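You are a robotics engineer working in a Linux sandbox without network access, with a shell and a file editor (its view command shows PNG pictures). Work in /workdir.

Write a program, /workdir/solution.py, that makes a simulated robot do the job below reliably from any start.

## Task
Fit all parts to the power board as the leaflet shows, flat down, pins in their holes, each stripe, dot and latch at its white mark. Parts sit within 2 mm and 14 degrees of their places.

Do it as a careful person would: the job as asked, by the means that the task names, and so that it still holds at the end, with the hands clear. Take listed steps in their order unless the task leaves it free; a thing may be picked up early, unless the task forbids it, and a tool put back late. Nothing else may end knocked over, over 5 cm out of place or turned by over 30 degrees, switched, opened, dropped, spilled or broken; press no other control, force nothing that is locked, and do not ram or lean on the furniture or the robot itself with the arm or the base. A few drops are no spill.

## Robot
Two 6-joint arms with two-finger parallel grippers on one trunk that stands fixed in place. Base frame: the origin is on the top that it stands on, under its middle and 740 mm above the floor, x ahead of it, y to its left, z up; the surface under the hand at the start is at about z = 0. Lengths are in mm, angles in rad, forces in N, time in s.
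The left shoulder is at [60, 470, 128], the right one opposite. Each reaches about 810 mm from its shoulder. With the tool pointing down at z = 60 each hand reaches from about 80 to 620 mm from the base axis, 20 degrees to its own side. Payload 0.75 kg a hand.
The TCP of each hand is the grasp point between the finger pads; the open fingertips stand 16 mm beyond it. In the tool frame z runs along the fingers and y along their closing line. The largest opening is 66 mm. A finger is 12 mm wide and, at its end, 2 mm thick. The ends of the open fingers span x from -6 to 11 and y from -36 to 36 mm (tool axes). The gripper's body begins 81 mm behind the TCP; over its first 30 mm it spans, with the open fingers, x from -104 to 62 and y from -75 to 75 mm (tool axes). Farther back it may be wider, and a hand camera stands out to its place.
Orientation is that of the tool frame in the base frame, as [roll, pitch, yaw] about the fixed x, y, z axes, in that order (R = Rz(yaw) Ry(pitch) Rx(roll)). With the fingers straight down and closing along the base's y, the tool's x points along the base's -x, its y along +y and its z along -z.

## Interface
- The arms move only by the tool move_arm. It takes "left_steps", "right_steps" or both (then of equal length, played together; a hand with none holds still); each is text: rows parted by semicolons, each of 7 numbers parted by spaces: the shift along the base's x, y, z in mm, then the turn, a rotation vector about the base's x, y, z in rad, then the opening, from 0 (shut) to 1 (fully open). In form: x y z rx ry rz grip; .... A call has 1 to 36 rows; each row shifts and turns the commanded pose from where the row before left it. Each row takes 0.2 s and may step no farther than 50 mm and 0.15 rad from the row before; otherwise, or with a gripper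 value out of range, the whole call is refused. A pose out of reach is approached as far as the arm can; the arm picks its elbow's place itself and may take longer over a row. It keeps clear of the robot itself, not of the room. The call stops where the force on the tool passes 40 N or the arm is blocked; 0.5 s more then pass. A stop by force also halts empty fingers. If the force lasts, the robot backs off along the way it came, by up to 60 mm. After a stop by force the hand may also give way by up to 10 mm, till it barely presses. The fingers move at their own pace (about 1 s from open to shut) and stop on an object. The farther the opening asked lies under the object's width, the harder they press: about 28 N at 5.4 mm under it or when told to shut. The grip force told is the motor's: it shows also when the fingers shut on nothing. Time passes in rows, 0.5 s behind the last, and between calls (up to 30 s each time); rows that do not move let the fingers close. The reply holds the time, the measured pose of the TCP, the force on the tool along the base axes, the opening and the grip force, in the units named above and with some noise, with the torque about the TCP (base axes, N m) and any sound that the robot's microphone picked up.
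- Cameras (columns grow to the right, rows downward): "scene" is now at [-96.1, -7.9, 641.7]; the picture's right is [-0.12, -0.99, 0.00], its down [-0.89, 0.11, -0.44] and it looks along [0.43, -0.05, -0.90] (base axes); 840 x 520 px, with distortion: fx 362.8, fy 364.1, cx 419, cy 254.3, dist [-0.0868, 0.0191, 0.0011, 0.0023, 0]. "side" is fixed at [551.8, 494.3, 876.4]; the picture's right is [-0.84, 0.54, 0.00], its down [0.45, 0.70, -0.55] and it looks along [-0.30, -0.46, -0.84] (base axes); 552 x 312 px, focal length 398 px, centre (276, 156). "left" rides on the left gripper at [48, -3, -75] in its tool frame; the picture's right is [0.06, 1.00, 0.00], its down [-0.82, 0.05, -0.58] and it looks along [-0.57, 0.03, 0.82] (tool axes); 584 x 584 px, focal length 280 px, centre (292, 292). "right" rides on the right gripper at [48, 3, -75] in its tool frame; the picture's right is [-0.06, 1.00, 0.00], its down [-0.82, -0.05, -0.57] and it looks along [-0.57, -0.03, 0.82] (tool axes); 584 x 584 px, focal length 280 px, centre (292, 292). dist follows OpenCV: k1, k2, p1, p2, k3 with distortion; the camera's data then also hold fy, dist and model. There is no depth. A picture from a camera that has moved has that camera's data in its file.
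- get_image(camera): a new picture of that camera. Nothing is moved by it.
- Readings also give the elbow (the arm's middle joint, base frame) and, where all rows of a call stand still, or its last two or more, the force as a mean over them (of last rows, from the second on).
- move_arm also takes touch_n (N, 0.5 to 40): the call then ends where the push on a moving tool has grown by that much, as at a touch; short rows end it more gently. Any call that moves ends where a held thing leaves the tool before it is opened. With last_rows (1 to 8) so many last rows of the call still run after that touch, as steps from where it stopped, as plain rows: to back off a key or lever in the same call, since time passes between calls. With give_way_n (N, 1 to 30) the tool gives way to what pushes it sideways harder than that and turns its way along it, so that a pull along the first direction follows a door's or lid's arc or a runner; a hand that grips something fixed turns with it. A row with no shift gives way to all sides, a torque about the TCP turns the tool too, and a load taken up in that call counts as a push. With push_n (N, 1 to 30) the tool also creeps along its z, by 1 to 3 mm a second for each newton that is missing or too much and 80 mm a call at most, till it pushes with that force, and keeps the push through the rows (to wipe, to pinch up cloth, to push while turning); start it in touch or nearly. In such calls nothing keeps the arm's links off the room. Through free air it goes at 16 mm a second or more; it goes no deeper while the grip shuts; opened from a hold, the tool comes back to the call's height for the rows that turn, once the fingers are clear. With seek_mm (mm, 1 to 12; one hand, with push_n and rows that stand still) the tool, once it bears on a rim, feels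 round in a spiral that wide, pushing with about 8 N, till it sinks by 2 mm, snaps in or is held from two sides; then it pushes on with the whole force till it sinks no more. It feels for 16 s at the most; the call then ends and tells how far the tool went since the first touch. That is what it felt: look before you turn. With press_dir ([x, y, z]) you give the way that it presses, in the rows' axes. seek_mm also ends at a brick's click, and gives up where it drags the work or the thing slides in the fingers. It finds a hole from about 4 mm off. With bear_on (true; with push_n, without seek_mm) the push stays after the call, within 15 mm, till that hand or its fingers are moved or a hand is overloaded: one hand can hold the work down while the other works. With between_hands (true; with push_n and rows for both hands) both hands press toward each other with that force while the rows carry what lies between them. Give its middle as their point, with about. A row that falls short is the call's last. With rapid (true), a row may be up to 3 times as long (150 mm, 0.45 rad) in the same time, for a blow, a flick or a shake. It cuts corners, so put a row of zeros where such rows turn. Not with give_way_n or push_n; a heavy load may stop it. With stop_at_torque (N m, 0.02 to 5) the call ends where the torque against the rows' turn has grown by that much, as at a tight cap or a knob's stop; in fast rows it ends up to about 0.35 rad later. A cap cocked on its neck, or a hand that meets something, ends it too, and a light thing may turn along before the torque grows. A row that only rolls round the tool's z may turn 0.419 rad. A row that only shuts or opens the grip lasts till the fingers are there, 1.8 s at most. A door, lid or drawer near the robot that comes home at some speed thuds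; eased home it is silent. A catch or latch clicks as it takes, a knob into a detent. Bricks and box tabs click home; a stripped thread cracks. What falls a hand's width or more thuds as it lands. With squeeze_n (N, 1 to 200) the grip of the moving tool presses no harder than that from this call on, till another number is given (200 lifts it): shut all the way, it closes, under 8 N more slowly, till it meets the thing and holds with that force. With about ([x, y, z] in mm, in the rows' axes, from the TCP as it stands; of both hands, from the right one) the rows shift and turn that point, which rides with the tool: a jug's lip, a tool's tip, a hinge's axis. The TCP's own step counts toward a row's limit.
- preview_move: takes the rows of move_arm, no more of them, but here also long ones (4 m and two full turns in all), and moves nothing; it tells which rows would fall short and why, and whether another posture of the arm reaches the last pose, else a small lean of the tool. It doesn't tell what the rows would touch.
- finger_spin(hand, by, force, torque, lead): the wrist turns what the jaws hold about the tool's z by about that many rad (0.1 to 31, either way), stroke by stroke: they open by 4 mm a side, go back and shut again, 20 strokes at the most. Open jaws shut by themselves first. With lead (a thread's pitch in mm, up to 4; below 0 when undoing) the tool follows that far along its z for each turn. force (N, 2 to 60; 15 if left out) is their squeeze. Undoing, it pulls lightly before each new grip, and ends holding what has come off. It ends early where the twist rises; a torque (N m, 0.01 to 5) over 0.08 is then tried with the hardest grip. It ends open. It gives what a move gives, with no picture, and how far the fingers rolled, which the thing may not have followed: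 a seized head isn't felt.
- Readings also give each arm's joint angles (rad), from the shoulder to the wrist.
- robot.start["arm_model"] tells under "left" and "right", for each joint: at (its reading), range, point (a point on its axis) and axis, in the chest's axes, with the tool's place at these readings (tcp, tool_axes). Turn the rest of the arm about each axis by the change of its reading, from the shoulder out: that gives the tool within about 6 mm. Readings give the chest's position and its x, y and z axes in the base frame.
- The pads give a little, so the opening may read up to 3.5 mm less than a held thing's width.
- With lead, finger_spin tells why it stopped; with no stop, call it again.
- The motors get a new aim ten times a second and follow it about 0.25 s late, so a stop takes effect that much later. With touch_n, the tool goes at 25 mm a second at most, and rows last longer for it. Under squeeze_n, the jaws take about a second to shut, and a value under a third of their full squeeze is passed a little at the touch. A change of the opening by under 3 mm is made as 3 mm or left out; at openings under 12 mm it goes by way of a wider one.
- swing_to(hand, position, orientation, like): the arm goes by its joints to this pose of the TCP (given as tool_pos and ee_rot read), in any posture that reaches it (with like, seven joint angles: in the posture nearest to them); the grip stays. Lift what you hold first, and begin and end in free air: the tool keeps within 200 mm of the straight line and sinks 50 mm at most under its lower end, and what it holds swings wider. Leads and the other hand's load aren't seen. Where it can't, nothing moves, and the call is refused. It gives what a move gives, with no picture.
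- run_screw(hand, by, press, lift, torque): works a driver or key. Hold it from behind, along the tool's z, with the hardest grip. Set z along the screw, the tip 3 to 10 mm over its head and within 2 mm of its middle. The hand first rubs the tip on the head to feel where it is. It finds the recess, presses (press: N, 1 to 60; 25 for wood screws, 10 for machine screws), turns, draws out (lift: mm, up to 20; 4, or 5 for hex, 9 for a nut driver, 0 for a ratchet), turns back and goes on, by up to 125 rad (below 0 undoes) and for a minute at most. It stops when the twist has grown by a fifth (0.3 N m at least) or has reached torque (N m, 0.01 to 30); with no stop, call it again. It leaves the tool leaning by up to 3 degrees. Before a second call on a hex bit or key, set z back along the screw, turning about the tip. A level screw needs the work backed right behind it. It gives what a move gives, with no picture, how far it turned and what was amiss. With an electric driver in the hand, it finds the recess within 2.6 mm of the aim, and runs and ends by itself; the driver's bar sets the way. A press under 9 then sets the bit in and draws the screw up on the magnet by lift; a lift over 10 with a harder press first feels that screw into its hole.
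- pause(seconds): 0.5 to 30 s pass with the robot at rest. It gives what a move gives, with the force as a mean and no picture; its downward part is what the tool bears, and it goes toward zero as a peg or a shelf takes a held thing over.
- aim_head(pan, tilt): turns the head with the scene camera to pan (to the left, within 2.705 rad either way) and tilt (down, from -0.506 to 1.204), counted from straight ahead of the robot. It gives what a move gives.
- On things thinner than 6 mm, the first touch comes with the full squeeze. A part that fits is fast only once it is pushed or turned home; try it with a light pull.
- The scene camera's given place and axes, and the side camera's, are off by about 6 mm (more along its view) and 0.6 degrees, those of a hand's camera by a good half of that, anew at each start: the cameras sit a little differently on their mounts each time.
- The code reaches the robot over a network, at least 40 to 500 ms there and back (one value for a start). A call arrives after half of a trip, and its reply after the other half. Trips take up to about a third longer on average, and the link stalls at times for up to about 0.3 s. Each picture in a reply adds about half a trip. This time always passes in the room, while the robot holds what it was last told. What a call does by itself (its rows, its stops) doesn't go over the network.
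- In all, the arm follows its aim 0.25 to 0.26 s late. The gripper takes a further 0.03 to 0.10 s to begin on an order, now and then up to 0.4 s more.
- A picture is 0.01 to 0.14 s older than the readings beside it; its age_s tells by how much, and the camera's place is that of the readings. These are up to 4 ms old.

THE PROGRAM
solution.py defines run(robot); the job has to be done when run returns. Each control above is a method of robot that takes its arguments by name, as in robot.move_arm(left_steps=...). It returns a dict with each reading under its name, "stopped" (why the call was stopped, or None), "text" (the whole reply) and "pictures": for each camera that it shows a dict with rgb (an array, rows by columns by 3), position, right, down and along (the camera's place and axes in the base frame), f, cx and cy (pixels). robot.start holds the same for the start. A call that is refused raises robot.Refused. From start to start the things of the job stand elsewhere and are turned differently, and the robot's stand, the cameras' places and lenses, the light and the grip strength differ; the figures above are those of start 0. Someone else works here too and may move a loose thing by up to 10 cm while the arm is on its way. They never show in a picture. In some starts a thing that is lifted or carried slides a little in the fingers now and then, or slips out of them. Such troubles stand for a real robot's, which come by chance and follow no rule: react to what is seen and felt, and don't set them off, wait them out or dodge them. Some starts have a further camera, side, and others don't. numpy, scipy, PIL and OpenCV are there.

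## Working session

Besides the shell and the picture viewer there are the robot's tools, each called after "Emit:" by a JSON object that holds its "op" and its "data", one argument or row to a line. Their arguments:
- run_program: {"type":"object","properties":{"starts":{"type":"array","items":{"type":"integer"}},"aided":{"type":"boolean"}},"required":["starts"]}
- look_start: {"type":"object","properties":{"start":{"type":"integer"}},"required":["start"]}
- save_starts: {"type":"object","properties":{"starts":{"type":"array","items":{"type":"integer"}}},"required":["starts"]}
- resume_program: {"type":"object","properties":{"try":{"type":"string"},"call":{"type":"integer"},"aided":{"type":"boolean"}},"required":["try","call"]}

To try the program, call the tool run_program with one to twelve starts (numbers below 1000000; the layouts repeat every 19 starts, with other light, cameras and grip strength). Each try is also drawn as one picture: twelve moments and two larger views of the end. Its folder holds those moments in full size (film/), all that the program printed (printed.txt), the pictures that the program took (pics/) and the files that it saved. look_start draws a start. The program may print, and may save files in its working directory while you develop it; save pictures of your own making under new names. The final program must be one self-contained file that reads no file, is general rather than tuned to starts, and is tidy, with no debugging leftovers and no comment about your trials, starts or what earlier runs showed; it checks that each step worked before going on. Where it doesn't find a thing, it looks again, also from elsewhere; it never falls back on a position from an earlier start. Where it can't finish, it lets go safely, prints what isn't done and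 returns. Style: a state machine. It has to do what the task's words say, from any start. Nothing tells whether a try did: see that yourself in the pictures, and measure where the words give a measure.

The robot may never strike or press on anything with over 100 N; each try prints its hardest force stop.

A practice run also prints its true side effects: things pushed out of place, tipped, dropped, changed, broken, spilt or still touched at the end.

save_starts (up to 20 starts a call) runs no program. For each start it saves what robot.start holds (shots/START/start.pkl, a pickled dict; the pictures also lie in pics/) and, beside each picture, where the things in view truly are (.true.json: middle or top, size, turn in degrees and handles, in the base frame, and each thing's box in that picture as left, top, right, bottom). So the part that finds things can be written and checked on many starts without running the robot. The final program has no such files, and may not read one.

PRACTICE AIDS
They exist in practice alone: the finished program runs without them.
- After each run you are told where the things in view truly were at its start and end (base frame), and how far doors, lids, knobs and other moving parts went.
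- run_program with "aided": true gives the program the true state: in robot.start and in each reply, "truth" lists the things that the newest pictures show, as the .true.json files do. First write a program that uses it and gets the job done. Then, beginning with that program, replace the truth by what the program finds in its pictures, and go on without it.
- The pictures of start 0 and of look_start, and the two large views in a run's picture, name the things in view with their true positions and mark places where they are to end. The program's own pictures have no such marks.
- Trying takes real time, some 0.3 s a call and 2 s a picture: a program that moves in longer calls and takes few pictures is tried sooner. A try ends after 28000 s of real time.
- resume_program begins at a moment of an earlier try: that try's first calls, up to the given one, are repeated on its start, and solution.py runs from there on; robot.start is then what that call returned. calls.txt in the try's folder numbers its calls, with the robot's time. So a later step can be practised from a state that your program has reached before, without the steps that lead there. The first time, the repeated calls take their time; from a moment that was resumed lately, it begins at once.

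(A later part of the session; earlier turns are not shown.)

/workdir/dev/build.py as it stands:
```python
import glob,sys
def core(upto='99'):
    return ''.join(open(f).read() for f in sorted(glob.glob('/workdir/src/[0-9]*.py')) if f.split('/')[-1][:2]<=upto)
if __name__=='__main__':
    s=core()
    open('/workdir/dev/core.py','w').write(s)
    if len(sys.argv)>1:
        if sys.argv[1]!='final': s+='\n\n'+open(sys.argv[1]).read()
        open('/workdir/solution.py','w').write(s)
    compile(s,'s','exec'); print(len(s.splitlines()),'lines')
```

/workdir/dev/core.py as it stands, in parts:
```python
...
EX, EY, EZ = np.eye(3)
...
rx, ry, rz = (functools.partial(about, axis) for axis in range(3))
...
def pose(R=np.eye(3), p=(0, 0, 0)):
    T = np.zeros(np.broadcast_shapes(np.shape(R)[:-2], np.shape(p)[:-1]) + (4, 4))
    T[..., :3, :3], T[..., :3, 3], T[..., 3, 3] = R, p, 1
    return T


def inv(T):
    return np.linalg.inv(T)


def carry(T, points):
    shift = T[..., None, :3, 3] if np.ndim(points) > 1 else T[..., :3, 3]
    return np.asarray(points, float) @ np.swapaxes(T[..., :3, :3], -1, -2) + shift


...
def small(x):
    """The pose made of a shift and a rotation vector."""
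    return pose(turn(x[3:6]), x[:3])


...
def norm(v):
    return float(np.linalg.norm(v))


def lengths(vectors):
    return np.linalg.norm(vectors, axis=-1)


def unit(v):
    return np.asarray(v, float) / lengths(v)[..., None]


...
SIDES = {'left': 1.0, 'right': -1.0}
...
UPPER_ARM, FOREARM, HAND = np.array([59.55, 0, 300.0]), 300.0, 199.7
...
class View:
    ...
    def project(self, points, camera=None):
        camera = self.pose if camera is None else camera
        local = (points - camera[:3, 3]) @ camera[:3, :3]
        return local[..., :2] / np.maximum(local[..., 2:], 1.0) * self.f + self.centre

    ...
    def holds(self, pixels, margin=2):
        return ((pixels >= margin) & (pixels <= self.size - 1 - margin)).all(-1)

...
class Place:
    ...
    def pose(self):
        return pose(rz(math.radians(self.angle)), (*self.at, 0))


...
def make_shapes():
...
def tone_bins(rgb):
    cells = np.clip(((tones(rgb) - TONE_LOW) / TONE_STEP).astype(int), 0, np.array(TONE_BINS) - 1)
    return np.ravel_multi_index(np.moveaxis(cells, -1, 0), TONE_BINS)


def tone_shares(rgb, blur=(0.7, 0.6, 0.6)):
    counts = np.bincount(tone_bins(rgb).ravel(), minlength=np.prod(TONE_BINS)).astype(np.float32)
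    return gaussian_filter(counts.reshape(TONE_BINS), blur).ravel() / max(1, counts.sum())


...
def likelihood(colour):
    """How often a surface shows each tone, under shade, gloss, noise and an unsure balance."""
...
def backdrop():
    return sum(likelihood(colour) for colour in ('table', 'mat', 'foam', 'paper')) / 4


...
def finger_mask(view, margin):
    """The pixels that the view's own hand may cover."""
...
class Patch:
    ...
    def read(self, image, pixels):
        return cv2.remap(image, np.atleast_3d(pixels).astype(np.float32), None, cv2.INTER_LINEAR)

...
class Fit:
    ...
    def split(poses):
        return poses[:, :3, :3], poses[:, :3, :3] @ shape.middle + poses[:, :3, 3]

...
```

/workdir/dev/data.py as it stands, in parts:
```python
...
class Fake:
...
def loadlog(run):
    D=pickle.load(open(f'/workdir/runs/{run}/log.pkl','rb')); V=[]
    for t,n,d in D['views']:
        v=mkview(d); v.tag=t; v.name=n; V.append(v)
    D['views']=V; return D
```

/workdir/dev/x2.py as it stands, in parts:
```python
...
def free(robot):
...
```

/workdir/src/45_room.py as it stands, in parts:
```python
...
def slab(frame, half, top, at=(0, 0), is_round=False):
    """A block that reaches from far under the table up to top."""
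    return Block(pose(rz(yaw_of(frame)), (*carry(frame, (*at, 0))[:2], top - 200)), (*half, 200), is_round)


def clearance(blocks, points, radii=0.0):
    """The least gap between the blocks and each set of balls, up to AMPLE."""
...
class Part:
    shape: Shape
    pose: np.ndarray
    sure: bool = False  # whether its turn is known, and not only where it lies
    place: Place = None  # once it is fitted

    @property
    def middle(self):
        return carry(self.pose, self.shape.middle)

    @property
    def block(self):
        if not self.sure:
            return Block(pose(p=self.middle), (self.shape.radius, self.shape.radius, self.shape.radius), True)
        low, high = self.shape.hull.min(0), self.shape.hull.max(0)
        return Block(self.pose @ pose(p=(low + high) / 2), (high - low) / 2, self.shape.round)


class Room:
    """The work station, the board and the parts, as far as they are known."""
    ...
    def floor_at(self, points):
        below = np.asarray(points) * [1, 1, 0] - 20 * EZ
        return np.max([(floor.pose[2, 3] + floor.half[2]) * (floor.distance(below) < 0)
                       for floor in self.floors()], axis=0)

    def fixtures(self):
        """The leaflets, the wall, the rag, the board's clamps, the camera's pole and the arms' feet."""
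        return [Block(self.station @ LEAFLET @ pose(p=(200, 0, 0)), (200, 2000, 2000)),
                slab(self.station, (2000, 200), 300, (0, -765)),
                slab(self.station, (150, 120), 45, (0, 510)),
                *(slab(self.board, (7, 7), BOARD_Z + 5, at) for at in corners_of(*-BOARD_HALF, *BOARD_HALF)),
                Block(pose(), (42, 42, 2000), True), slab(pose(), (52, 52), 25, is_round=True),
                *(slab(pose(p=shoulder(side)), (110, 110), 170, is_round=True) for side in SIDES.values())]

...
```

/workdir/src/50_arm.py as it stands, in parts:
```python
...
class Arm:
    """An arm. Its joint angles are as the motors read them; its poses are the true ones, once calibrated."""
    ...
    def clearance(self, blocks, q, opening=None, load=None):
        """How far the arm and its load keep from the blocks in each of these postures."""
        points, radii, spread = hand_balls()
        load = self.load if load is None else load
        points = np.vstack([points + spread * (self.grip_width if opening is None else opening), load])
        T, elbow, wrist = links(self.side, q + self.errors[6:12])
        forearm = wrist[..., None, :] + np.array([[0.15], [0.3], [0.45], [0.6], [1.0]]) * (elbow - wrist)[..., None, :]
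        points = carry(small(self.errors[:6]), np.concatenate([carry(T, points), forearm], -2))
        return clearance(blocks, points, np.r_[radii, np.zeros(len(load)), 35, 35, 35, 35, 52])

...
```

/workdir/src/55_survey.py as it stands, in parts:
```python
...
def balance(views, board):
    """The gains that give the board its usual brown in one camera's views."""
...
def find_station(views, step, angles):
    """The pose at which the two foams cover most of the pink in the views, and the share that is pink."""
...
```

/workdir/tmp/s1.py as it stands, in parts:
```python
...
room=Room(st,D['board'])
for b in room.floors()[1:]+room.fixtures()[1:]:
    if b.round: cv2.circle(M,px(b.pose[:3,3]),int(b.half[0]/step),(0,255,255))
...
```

View /workdir/tmp/a.png

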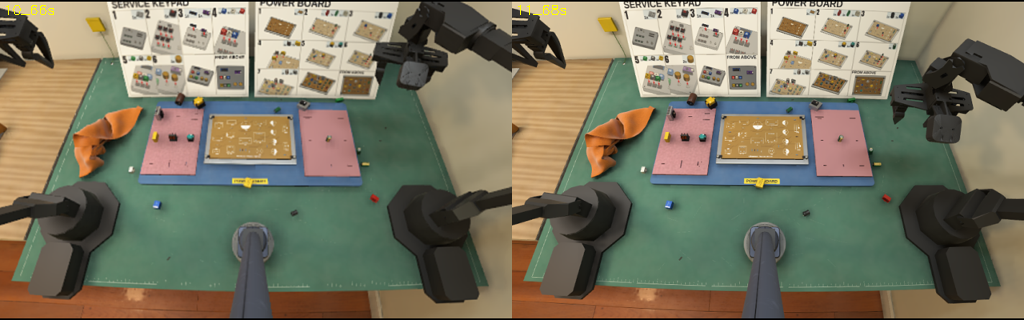

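```bash
cd /workdir; python3 - <<'E'
s=open('src/45_room.py').read()
s=s.replace("top - 200)), (*half, 200), is_round)","top - 1000)), (*half, 1000), is_round)")
s=s.replace("slab(self.station, (2000, 200), 300, (0, -765))","slab(self.station, (2000, 200), 900, (0, -765))")
open('src/45_room.py','w').write(s)
s=open('src/50_arm.py').read()
a=s.index("        forearm = wrist"); b=s.index("    @property\n    def grip_width")
s=s[:a]+'''        crook = elbow - (rz(-self.side * q[..., 0]) @ ry(q[..., 1]))[..., 0] * UPPER_ARM[0]
        limbs = np.stack([crook, elbow, *(wrist + share * (elbow - wrist) for share in (0.15, 0.3, 0.45, 0.6))], -2)
        points = carry(small(self.errors[:6]), np.concatenate([carry(T, points), limbs], -2))
        return clearance(blocks, points, np.r_[radii, np.zeros(len(load)), 10, 50, [35] * 4])

'''+s[b:]
open('src/50_arm.py','w').write(s)
E
cat >> src/55_survey.py <<'E'


@functools.cache
def likelihood_of(shape):
    """How often a kind of part shows each tone."""
    shares = np.bincount(shape.paint, shape.areas) / shape.areas.sum()
    return sum(share * likelihood(colour) for share, colour in zip(shares, shape.colours))


class Chart:
    """The tones that some views show just above the floors of the work area."""
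    STEP = 2.0

    def __init__(self, room, views):
        self.views = views
        x, y = np.meshgrid(np.arange(-20, 580, self.STEP), np.arange(-540, 500, self.STEP))
        self.points = np.stack([x, y, 0 * x], -1)
        self.points[..., 2] = room.floor_at(self.points) + 6
        self.free = np.min([block.distance(self.points) for block in room.fixtures(0.0)], axis=0) > 0
        self.layers = []
        for view in views:
            pixels = view.project(self.points).astype(np.float32)
            open_ = cv2.remap((~finger_mask(view, 4)).astype(np.uint8), pixels, None, cv2.INTER_NEAREST)
            rays = view.pose[:3, 3] - self.points
            weight = open_ * self.free * ((rays[..., 2] / lengths(rays) - 0.45).clip(0) * 300 / lengths(rays))
            rgb = cv2.remap(cv2.GaussianBlur(view.rgb, (0, 0), 0.6), pixels, None, cv2.INTER_LINEAR) * view.gain
            seen = rgb[weight > 0]
            other = 0.6 * tone_shares(seen) + 0.2 * tone_shares(seen[::3, None] * [[0.8], [0.62]]) + 0.2 * backdrop()
            self.layers.append((tone_bins(seen), other + 4e-6, weight > 0, weight[weight > 0].astype(np.float32)))

    def spots(self, shape):
        """The places that look most like this kind of part, the best first, with their votes."""
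        votes, weights = np.zeros(self.free.shape, np.float32), np.full(self.free.shape, 0.1, np.float32)
        for bins, other, where, weight in self.layers:
            votes[where] += weight * np.log((likelihood_of(shape)[bins] + 2e-6) / other[bins]).clip(-2, 4)
            weights[where] += weight
        votes = cv2.GaussianBlur(votes / weights, (0, 0), 0.3 * shape.radius / self.STEP)
        reach = round((shape.radius + 10) / self.STEP)
        ring = cv2.circle(np.zeros((2 * reach + 1,) * 2, np.uint8), (reach, reach), reach, 1)
        votes -= 0.5 * cv2.dilate(votes.clip(0), ring)
        peaks = (votes == cv2.dilate(votes, np.ones((11, 11), np.uint8))) & (votes > -0.3) & self.free
        order = np.argsort(-votes[peaks])
        return self.points[peaks][order], votes[peaks][order]

    def views_of(self, point, radius, count=4):
        """The views that show this point best, each from another side."""
        ranked, rim = [], point + radius * np.r_[np.eye(3), -np.eye(3)]
        for view in self.views:
            pixels, ray = view.project(rim), view.pose[:3, 3] - point
            if view.holds(pixels).all() and ray[2] > 0.45 * norm(ray):
                x, y = pixels.astype(int).T
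                if finger_mask(view, 3)[y, x].sum() < 2:
                    ranked.append((norm(ray), view))
        chosen = []
        while ranked and len(chosen) < count:
            sides = np.array([unit(view.pose[:3, 3] - point) for view in chosen] + [-EZ])
            costs = [distance * (1 + (sides @ unit(view.pose[:3, 3] - point)).max().clip(0) ** 8)
                     for distance, view in ranked]
            chosen.append(ranked.pop(int(np.argmin(costs)))[1])
        return chosen
E
python3 - <<'E'
s=open('/workdir/src/55_survey.py').read()
s=s.replace("room.fixtures(0.0)","room.fixtures()")
open('/workdir/src/55_survey.py','w').write(s)
E
cd dev; export PYTHONPATH=.:$PYTHONPATH; python3 build.py; cat >> data.py <<'E'
RUNS={1:'011_start1',**{s:f'012_start{s}' for s in (3,4,5,6,8,11,12)}}
for d in glob.glob('/workdir/runs/013_start*/log.pkl'): RUNS[int(d.split('start')[1].split('/')[0])]=d.split('/')[-2]
def truth(s,board):
    th={}
    for f in glob.glob(f'/workdir/shots/{s}/pics/*.true.json'):
        for t in json.load(open(f))['things']: th[(t['name'],tuple(t['centre']))]=t
    b=[t for t in th.values() if t['name']=='power board'][0]; W=board@inv(pose(rz(np.radians(b['yaw'])),(*b['centre'][:2],24)))
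    return [(t['name'],carry(W,t['centre']),t['tilt']) for t in th.values() if t['name']!='power board']
def loadroom(s):
    D=loadlog(RUNS[s]); V=[v for v in D['views'] if v.name!='scene']
    for h in SIDES:
        g=balance([v for v in V if v.name==h and v.tag=='calib'],D['board'])
        for v in V:
            if v.name==h: v.gain=g
    f=f'/workdir/tmp/st{s}.pkl'
    if not os.path.exists(f): pickle.dump(find_station(V,1.0,np.radians(np.arange(-2,2.1,.25)))[0],open(f,'wb'))
    st=pickle.load(open(f'/workdir/shots/{s}/start.pkl','rb')); arms=[Arm(Fake(st),h) for h in SIDES]
    for a,e in zip(arms,D['errors']): a.errors=e; a.q=a.PARK.copy()
    return Room(pickle.load(open(f,'rb')),D['board']),V,arms
E
cat > ../tmp/s3.py <<'E'
from data import *
SH=make_shapes()
for s in RUNS:
    room,V,arms=loadroom(s); T=truth(s,room.board); t=time.time(); ch=Chart(room,V); t1=time.time()-t; line=''
    for kind,sh in SH.items():
        pts,votes=ch.spots(sh); tp=[p for n,p,_ in T if n==kind]; w=''
        for p,v in list(zip(pts,votes))[:len(tp)+2]:
            hit=[n for n,q,_ in T if norm((p-q)[:2])<14]
            w+=('+' if kind in hit else 'o' if hit else 'x')+'%.1f'%v
        line+=' '+''.join(a[:2] for a in kind.split())+':'+w
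    print(s,'%.1f %.1f'%(t1,time.time()-t),line)
E
python3 ../tmp/s3.py
```

```text
1381 lines
1 0.6 1.0  maco:+1.7x1.0x0.9 ouco:+1.6o0.8o0.8 baco:+2.6x0.0x0.0 drch:x2.7o2.3+2.2 re:+2.6x0.0x0.0 lich:x2.4o1.7+1.6 fica:+2.8o0.8x0.6+0.5 latr:x1.7+1.6o1.0 smtr:x2.2+2.0o1.6 smca:o2.0+1.7+1.6+1.5+1.4x1.2 buca:x1.9x1.4 hesi:x1.7+1.0o0.7
3 0.7 0.8  maco:+1.8x1.0x0.8 ouco:+2.7o0.9 baco:+3.2x-0.0o-0.3 drch:+2.0o1.9x1.3 re:+1.4 lich:+1.8o1.4x0.9 fica:+2.2o1.7+0.7o0.2 latr:+1.2o0.6o0.4 smtr:+2.2o1.3o0.9 smca:o2.0+1.8o1.4o0.6+0.5x0.2 buca:x1.9o0.7 hesi:+1.5x0.6o0.4
4 0.7 0.8  maco:+1.5o1.0o0.7 ouco:+1.3o0.7o0.5 baco:+3.2o0.3x0.0 drch:+2.7o2.3x2.3 re:+2.4x0.0x0.0 lich:+1.9x1.6o1.6 fica:+1.9o1.5+0.5x0.4 latr:+1.9o0.3o0.3 smtr:+1.7o1.7o1.5 smca:+2.0+1.7+1.4o1.4x0.8o0.7 buca:x2.3o0.4 hesi:+1.6o0.5x0.4
5 0.7 0.8  maco:o0.6+0.5x0.5 ouco:+2.4o0.4x-0.0 baco:+2.5x-0.0x-0.2 drch:o2.6x2.1+1.9 re:+2.0x-0.0x-0.2 lich:+2.1x1.8x1.2 fica:o0.6+0.6x-0.0x-0.2 latr:x1.1o0.9+0.9 smtr:+1.8o1.8x1.8 smca:+1.5o1.4+1.3+1.1o0.9x0.9 buca:x2.2x0.9 hesi:x1.4+1.3o0.9
6 0.7 0.9  maco:+1.4x1.1x0.9 ouco:+2.5o0.9o0.8 baco:+1.7x-0.1o-0.3 drch:o2.3+2.0x1.9 re:+2.1x-0.1 lich:x1.9o1.7+1.4 fica:+1.4+0.9o0.9x0.2 latr:x1.3+1.0o0.9 smtr:x1.8o1.7+1.3 smca:+1.9o1.7+1.4o0.9x0.9o0.5 buca:x1.5x1.3 hesi:x1.6+1.4x0.3
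8 0.7 0.9  maco:+1.4x1.3x0.7 ouco:+1.9o1.0o0.9 baco:+3.2x0.4x-0.0 drch:+2.5o1.6x1.3 re:+2.5x-0.0 lich:+2.3o1.3x0.8 fica:+2.5o1.3+1.1x-0.0 latr:+0.9o0.8x0.4 smtr:+1.5o1.4o0.9 smca:+1.8+1.7o1.4+1.3o1.0o0.8 buca:x0.4x0.4 hesi:+1.0x0.7x0.6
11 0.7 0.9  maco:+2.0x1.2o0.6 ouco:+2.4o0.3o0.2 baco:+3.1o0.2x0.0 drch:+2.5x1.7o1.2 re:+1.6x0.0x0.0 lich:+1.7x1.4o1.3 fica:+2.5+1.9o0.7x0.7 latr:+1.3x0.8o0.7 smtr:+1.6o1.4x1.3 smca:+1.6o1.4+1.3+1.1o1.0o0.7 buca:x2.3x0.7 hesi:x1.3o0.9+0.8
12 0.6 0.8  maco:+1.7x0.6o0.4 ouco:+2.1o0.4o0.2 baco:+2.6x0.0x0.0 drch:+2.4o1.9o1.9 re:+2.6x0.0x0.0 lich:+1.6o1.4o1.2 fica:o1.2+1.1+0.9x0.5 latr:+1.0o0.7o0.4 smtr:+1.9o1.3o1.2 smca:o2.2+1.8+1.1+1.1o0.8+0.8 buca:x2.0o0.5 hesi:+1.5x0.5o0.4
```

```bash
cd /workdir; ls; ls src dev tmp runs
```

```text
dev
pics
runs
shots
solution.py
src
start0
tmp
dev:
__pycache__
build.py
core.py
data.py
drv.py
kin.py
x1.py
x2.py
x3.py
x4.py
xcommon.py

runs:
002_start2
003_start0
004_start0
004_start1
004_start17
005_start0
006_start0
007_start0
007_start1
007_start17
007_start8
008_start1
009_start1
009_start4
010_start1
010_start2
010_start3
011_start0
011_start1
011_start2
011_start3
012_start0
012_start10
012_start11
012_start12
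012_start2
012_start3
012_start4
012_start5
012_start6
012_start7
012_start8
012_start9

src:
00_head.py
10_geometry.py
20_board.py
30_parts.py
35_colours.py
40_vision.py
45_room.py
50_arm.py
55_survey.py

tmp:
a.png
b.png
c.png
c1.py
cols.pkl
crops.pkl
err0.py
err1.py
errdata.pkl
f1.py
f1.txt
f2.py
f3.py
f4.py
f5.py
f6.py
f7.py
f8.py
f9.py
fit0.png
fit1.png
fit17.png
fit8.png
fits.pkl
g1.py
g2.py
g3.py
holes.pkl
homs.pkl
homs2.pkl
hs.png
hs2.png
keep.pkl
keep.py
keep2.py
l1.py
lag.py
m1.py
m2.py
map0.py
map1.py
map2.py
mont.py
mosaic.png
o1.txt
rect.py
reg.pkl
s1.py
s2.py
s3.py
sc0.png
sc12.png
sc16.png
sc4.png
sc8.png
sfm.py
src_ctx2
st1.pkl
st11.pkl
st12.pkl
st3.pkl
st4.pkl
st5.pkl
st6.pkl
st8.pkl
t_board.py
t_cal.py
t_cal2.py
t_reg.py
tab.py
top.txt
v1.py
v2.py
z.png
```

```bash
cd /workdir/src; cat 00*.py 10_geometry.py 20_board.py
```

```text
"""Fits the seventeen parts to the power board, in the order of the leaflet."""
import functools
import itertools
import math
from dataclasses import dataclass, field

import cv2
import numpy as np
from scipy.ndimage import gaussian_filter
from scipy.optimize import least_squares
from scipy.spatial import ConvexHull
from scipy.spatial.transform import Rotation

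cv2.setNumThreads(1)


# ---------------------------------------------------------------- geometry

EX, EY, EZ = np.eye(3)


def about(axis, angle):
    """The turn about the x, y or z axis; like most functions here, it takes arrays as well."""
    R, i, j = np.zeros(np.shape(angle) + (3, 3)), (axis + 1) % 3, (axis + 2) % 3
    R[..., axis, axis] = 1
    R[..., i, i] = R[..., j, j] = np.cos(angle)
    R[..., j, i] = np.sin(angle)
    R[..., i, j] = -R[..., j, i]
    return R


rx, ry, rz = (functools.partial(about, axis) for axis in range(3))


def turn(vector):
    return cv2.Rodrigues(np.asarray(vector, float))[0]


def turn_vector(R):
    return Rotation.from_matrix(R).as_rotvec()


def turn_onto(a, b):
    """The least turn that takes the direction a to the direction b."""
    return Rotation.align_vectors(b, a)[0].as_matrix()


def pose(R=np.eye(3), p=(0, 0, 0)):
    T = np.zeros(np.broadcast_shapes(np.shape(R)[:-2], np.shape(p)[:-1]) + (4, 4))
    T[..., :3, :3], T[..., :3, 3], T[..., 3, 3] = R, p, 1
    return T


def inv(T):
    return np.linalg.inv(T)


def carry(T, points):
    shift = T[..., None, :3, 3] if np.ndim(points) > 1 else T[..., :3, 3]
    return np.asarray(points, float) @ np.swapaxes(T[..., :3, :3], -1, -2) + shift


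def grid(*values):
    """All combinations of these values, one flat array for each."""
    return [axis.ravel() for axis in np.meshgrid(*values, indexing='ij')]


def small(x):
    """The pose made of a shift and a rotation vector."""
    return pose(turn(x[3:6]), x[:3])


def moved(T, shift=(0, 0, 0), spin=(0, 0, 0)):
    """T shifted along, and turned in its place about, the base's axes."""
    return pose(turn(spin) @ T[..., :3, :3], T[..., :3, 3] + shift)


def gap(A, B):
    """The shift and the turn, in the base's axes, that lead from B to A."""
    return np.r_[A[:3, 3] - B[:3, 3], turn_vector(A[:3, :3] @ B[:3, :3].T)]


def norm(v):
    return float(np.linalg.norm(v))


def lengths(vectors):
    return np.linalg.norm(vectors, axis=-1)


def unit(v):
    return np.asarray(v, float) / lengths(v)[..., None]


def wrap(angle):
    return (angle + np.pi) % (2 * np.pi) - np.pi


def yaw_of(T):
    return math.atan2(T[1, 0], T[0, 0])


# ---------------------------------------------------------------- the arms' build

SIDES = {'left': 1.0, 'right': -1.0}
# The ranges in which the joints are used: clear of the robot itself and of singular postures.
JOINT_MIN = np.array([-0.5, -0.75, 0.36, -1.9, 0.2, -2.95])
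JOINT_MAX = np.array([1.31, 1.16, 2.7, 1.9, 2.12, 2.95])
UPPER_ARM, FOREARM, HAND = np.array([59.55, 0, 300.0]), 300.0, 199.7
DOWN = np.diag([-1.0, 1.0, -1.0])


def shoulder(side):
    return np.array([60.0, 470.0 * side, 128.0])


def links(side, q):
    """The tool's pose, the elbow and the wrist at the joint angles q."""
    upper = rz(-side * q[..., 0]) @ ry(q[..., 1])
    fore = upper @ ry(q[..., 2])
    elbow = shoulder(side) + upper @ UPPER_ARM
    wrist = elbow + fore[..., 2] * FOREARM
    R = fore @ rz(-side * q[..., 3]) @ ry(q[..., 4]) @ rz(-side * q[..., 5])
    return pose(R, wrist + R[..., 2] * HAND), elbow, wrist


def forward(side, q):
    return links(side, q)[0]


def inverse(side, T):
    """The joint angles that give the tool pose T; they hold a NaN where it is too far."""
    w = T[..., :3, 3] - T[..., :3, 2] * HAND - shoulder(side)
    upper, crook = norm(UPPER_ARM), math.atan2(UPPER_ARM[0], UPPER_ARM[2])
    cosine = (lengths(w) ** 2 - upper ** 2 - FOREARM ** 2) / (2 * upper * FOREARM)
    waist, bend = np.arctan2(w[..., 1], w[..., 0]), np.arccos(np.where(abs(cosine) > 1, np.nan, cosine))
    lean = (np.arctan2(lengths(w[..., :2]), w[..., 2]) - crook
            - np.arctan2(FOREARM * np.sin(bend), upper + FOREARM * cosine))
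    M = ry(-lean - bend - crook) @ rz(-waist) @ T[..., :3, :3]
    return np.stack([-side * waist, lean, bend + crook, -side * np.arctan2(M[..., 1, 2], M[..., 0, 2]),
                     np.arccos(M[..., 2, 2].clip(-1, 1)), -side * np.arctan2(M[..., 2, 1], -M[..., 2, 0])], -1)


def camera_mount(side):
    """The hand camera's pose in the tool frame, by the drawing."""
    return pose(rz(math.radians(90 - 3.42 * side)) @ rx(math.radians(-35.11)), (48, -2.9 * side, -75))


# ---------------------------------------------------------------- pictures

class View:
    """A picture without distortion, and the pose of its camera."""

    def __init__(self, picture):
        self.rgb = np.ascontiguousarray(picture['rgb'])
        self.f, self.centre = picture['f'], np.array([picture['cx'], picture['cy']]) - 0.5
        if picture.get('dist') is not None:
            K = np.array([[self.f, 0, self.centre[0]], [0, self.f, self.centre[1]], [0, 0, 1]])
            raw = K.copy()
            raw[1, 1] = picture['fy']
            self.rgb = cv2.undistort(self.rgb, raw, np.asarray(picture['dist'], float), None, K)
        axes = np.array([picture['right'], picture['down'], picture['along']]).T
        self.told = pose(Rotation.from_matrix(axes).as_matrix(), picture['position'])
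        self.pose, self.gain, self.tool, self.opening = self.told, np.ones(3), None, 0.0
        self.size = np.array(self.rgb.shape[1::-1])

    def project(self, points, camera=None):
        camera = self.pose if camera is None else camera
        local = (points - camera[:3, 3]) @ camera[:3, :3]
        return local[..., :2] / np.maximum(local[..., 2:], 1.0) * self.f + self.centre

    def rays(self, pixels):
        flat = (np.asarray(pixels, float) - self.centre) / self.f
        return np.concatenate([flat, np.ones_like(flat[..., :1])], -1) @ self.pose[:3, :3].T

    def ground(self, pixels, z):
        """Where these pixels lie if they are at the height z."""
        rays = self.rays(pixels)
        return self.pose[:3, 3] + rays * (z - self.pose[2, 3]) / np.minimum(rays[..., 2:], -1e-3)

    def holds(self, pixels, margin=2):
        return ((pixels >= margin) & (pixels <= self.size - 1 - margin)).all(-1)

    def flatten(self, image, plane, half, step):
        """The image as seen square onto a plane (rows along its y), and where it is valid."""
        u, v = (np.arange(-round(h / step), round(h / step) + 1) * step for h in half)
        points = plane[:3, 3] + u[None, :, None] * plane[:3, 0] + v[:, None, None] * plane[:3, 1]
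        pixels = self.project(points).astype(np.float32)
        return cv2.remap(image, pixels, None, cv2.INTER_LINEAR), self.holds(pixels)


# ---------------------------------------------------------------- the board

BOARD_Z = 24.0
BOARD_HALF = np.array([120.0, 75.0])


@dataclass
class Place:
    """A footprint: the part's kind, its middle on the board and its turn in degrees."""
    label: str
    kind: str
    at: tuple
    angle: float = 0.0

    @property
    def pose(self):
        return pose(rz(math.radians(self.angle)), (*self.at, 0))


PLACES = [
    Place('CN1', 'mains connector', (-100, -52)),
    Place('CN2', 'output connector', (103, 32), -90),
    Place('CN3', 'backlight connector', (103, -32), -90),
    Place('L2', 'drum choke', (26, -50)),
    Place('K1', 'relay', (-60, 6)),
    Place('L1', 'line choke', (-99, 40)),
    Place('CX1', 'film capacitor', (-99, -8)),
    Place('CX2', 'film capacitor', (-60, 52)),
    Place('T1', 'large transformer', (26, -2)),
    Place('T2', 'small transformer', (-58, -46)),
    Place('C2', 'small capacitor', (69, 51)),
    Place('C3', 'small capacitor', (69, 17)),
    Place('C4', 'small capacitor', (69, -17), 180),
    Place('C5', 'small capacitor', (69, -51), 180),
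    Place('C1', 'bulk capacitor', (-16, 40), 90),
    Place('D1', 'heat sink', (28, 52)),
    Place('Q1', 'heat sink', (-16, -16)),
]


def row_of(count, pitch, y=0.0):
    return [((k - (count - 1) / 2) * pitch, y) for k in range(count)]


PINS = {
    'mains connector': row_of(2, 8),
    'output connector': row_of(4, 6),
    'backlight connector': row_of(3, 6),
    'drum choke': row_of(2, 6),
    'relay': [(-3, 5), (7, 5), (-7, 0), (7, -5)],
    'line choke': row_of(2, 13, 5) + row_of(2, 13, -5),
    'film capacitor': row_of(2, 22.5),
    'large transformer': row_of(4, 5, 12) + row_of(2, 20, -12),
    'small transformer': row_of(3, 5, 7) + row_of(2, 10, -7),
    'small capacitor': row_of(2, 5),
    'bulk capacitor': row_of(2, 10),
    'heat sink': row_of(2, 26, 1) + row_of(3, 5.45, -6),
}
FRAMES = {
    'mains connector': (18, 12), 'output connector': (28, 12), 'backlight connector': (22, 12),
    'relay': (21, 18), 'line choke': (24, 19), 'film capacitor': (28, 13),
    'large transformer': (34, 32), 'small transformer': (22, 22), 'heat sink': (36, 20),
}
RINGS = {'drum choke': 8.5, 'small capacitor': 8.5, 'bulk capacitor': 14.5}
TABS = {'mains connector': (-3, 6, 3, 9.5), 'output connector': (-3, 6, 3, 9.5),
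        'backlight connector': (-3, 6, 3, 9.5), 'relay': (-13.5, -6, -10.5, 6)}
DOTS = {'large transformer': (-8, -18.2), 'small transformer': (-5, -13.2)}


def corners_of(x0, y0, x1, y1):
    return [(x0, y0), (x1, y0), (x1, y1), (x0, y1)]


class Print:
    """The white print of the board, drawn from its list of places, and its match to pictures."""
    HALF = BOARD_HALF + 12

    def __init__(self):
        step = 0.1
        sheet = np.full([2 * round(h / step) + 1 for h in self.HALF[::-1]], 200, np.uint8)
        keys = []

        def fill(T, outline, value):
            points = (carry(T, np.c_[outline, np.zeros(len(outline))])[:, :2] + self.HALF) / step
            cv2.fillPoly(sheet, [np.round(points * 16).astype(np.int32)], value, cv2.LINE_8, 4)

        def disc(centre, radius, start=0.0, end=2 * np.pi):
            angles = np.linspace(start, end, 60)
            return np.add(centre, radius * np.c_[np.cos(angles), np.sin(angles)])

        fill(pose(), corners_of(*-BOARD_HALF, *BOARD_HALF), 50)
        for place in PLACES:
            T, kind, spots = place.pose, place.kind, list(PINS[place.kind])
            if kind in FRAMES:
                half = np.array(FRAMES[kind]) / 2
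                fill(T, corners_of(*(-half - 0.3), *(half + 0.3)), 250)
                fill(T, corners_of(*(-half + 0.4), *(half - 0.4)), 50)
                spots += corners_of(*-half, *half)
            else:
                fill(T, disc((0, 0), RINGS[kind] + 0.3), 250)
                fill(T, disc((0, 0), RINGS[kind] - 0.4), 50)
                if kind != 'drum choke':
                    fill(T, disc((0, 0), RINGS[kind], np.pi / 2, 1.5 * np.pi), 250)
                    spots += [(0, RINGS[kind]), (0, -RINGS[kind])]
            if kind in TABS:
                fill(T, corners_of(*TABS[kind]), 250)
            if kind in DOTS:
                fill(T, disc(DOTS[kind], 1.6), 250)
            for pin in PINS[kind]:
                fill(T, disc(pin, 1.8), 200)
                fill(T, disc(pin, 0.9), 15)
            keys += list(carry(T, np.c_[spots, np.zeros(len(spots))]))
        self.keys = np.array(keys)
        self.middles = np.array([place.pose[:3, 3] for place in PLACES])
        sheet = sheet.astype(np.float32)
        self.sheets = {n * step: cv2.GaussianBlur(sheet, (0, 0), 2.5 + 0.35 * n)[::n, ::n].copy()
                       for n in (5, 10, 30)}

    @staticmethod
    def whiteness(rgb):
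        """0 on the board's brown, 1 on all that is white, grey or blue."""
        rgb = cv2.GaussianBlur(rgb.astype(np.float32), (0, 0), 0.6) + 6
        return np.clip((rgb[..., 2] / rgb[..., 0] - 0.4) / 0.4, 0, 1)

    def search(self, view, guess, reach, angles, scales=(1.0,)):
        """The best fit of the whole print near a guess: its score, pose and apparent scale."""
        step, best = 3.0, (-1.0, guess, 1.0)
        sheet, image = self.sheets[step], self.whiteness(view.rgb)
        for angle, scale in itertools.product(angles, scales):
            plane = guess @ pose(rz(angle))
            flat, valid = view.flatten(image, plane, (self.HALF + reach) * scale, step * scale / 2)
            flat[~valid] = 0.5
            scores = cv2.matchTemplate(cv2.pyrDown(flat), sheet, cv2.TM_CCOEFF_NORMED)
            _, score, _, at = cv2.minMaxLoc(scores)
            if score > best[0]:
                shift = (np.array(at) * step - reach) * scale
                best = (score, plane @ pose(p=(*shift, 0)), scale)
        return best

    def marks(self, view, board, coarse, reach):
        """Points of the print and the pixels where they show, sought within reach of their guess."""
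        step, radius, keys = (1.0, 17, self.middles) if coarse else (0.5, 9, self.keys)
        blue = view.rgb[..., 2].astype(np.float32)
        if coarse:
            blue = cv2.GaussianBlur(blue, (0, 0), 0.8)
        slack = math.ceil(reach / step)
        flat, valid = view.flatten(blue, board, self.HALF + slack * step, step)
        points, found = [], []
        for key in keys:
            x, y = np.round((key[:2] + self.HALF) / step).astype(int) - radius
            side = 2 * radius + 1
            window = np.s_[y:y + side + 2 * slack, x:x + side + 2 * slack]
            if not valid[y + slack:y + slack + side, x + slack:x + slack + side].all():
                continue
            scores = cv2.matchTemplate(flat[window], self.sheets[step][y:y + side, x:x + side],
                                       cv2.TM_CCOEFF_NORMED)
            _, score, _, (i, j) = cv2.minMaxLoc(scores)
            if score < (0.5 if coarse else 0.75) or not (0 < i < 2 * slack and 0 < j < 2 * slack):
                continue
            peak = [0.5 * (a - c) / min(a - 2 * b + c, -1e-6)
                    for a, b, c in (scores[j, i - 1:i + 2], scores[j - 1:j + 2, i])]
            points.append(key)
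            found.append(key + [*((np.array([i, j]) + peak - slack) * step), 0])
        if not points:
            return np.zeros((0, 3)), np.zeros((0, 2))
        return np.array(points), view.project(carry(board, found))

    def register(self, view, board, doubt):
        """Moves the view's camera, within its doubt (mm, rad), so that the print fits the picture.

        Gives the points of the print that fit and their pixels."""
        prior = view.pose
        stages = [(True, 9), (True, 4)] * (doubt[0] > 4) + [(False, 3)] + [(False, 1.5)]
        x = np.zeros(6)
        for coarse, reach in stages:
            points, pixels = self.marks(view, board, coarse, reach)
            if len(points) < 4:
                view.pose = prior
                return points[:0], pixels[:0]
            world, noise = carry(board, points), 1.5 if coarse else 0.3

            def misses(x):
                return view.project(world, prior @ small(x)) - pixels

            x = least_squares(lambda x: np.r_[misses(x).ravel() / noise, x / np.repeat(doubt, 3)], x,
                              loss='soft_l1', x_scale=np.repeat([1, 0.005], 3), ftol=1e-4).x
            view.pose = prior @ small(x)
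        good = np.linalg.norm(misses(x), axis=1) < 1.0
        return points[good], pixels[good]
```

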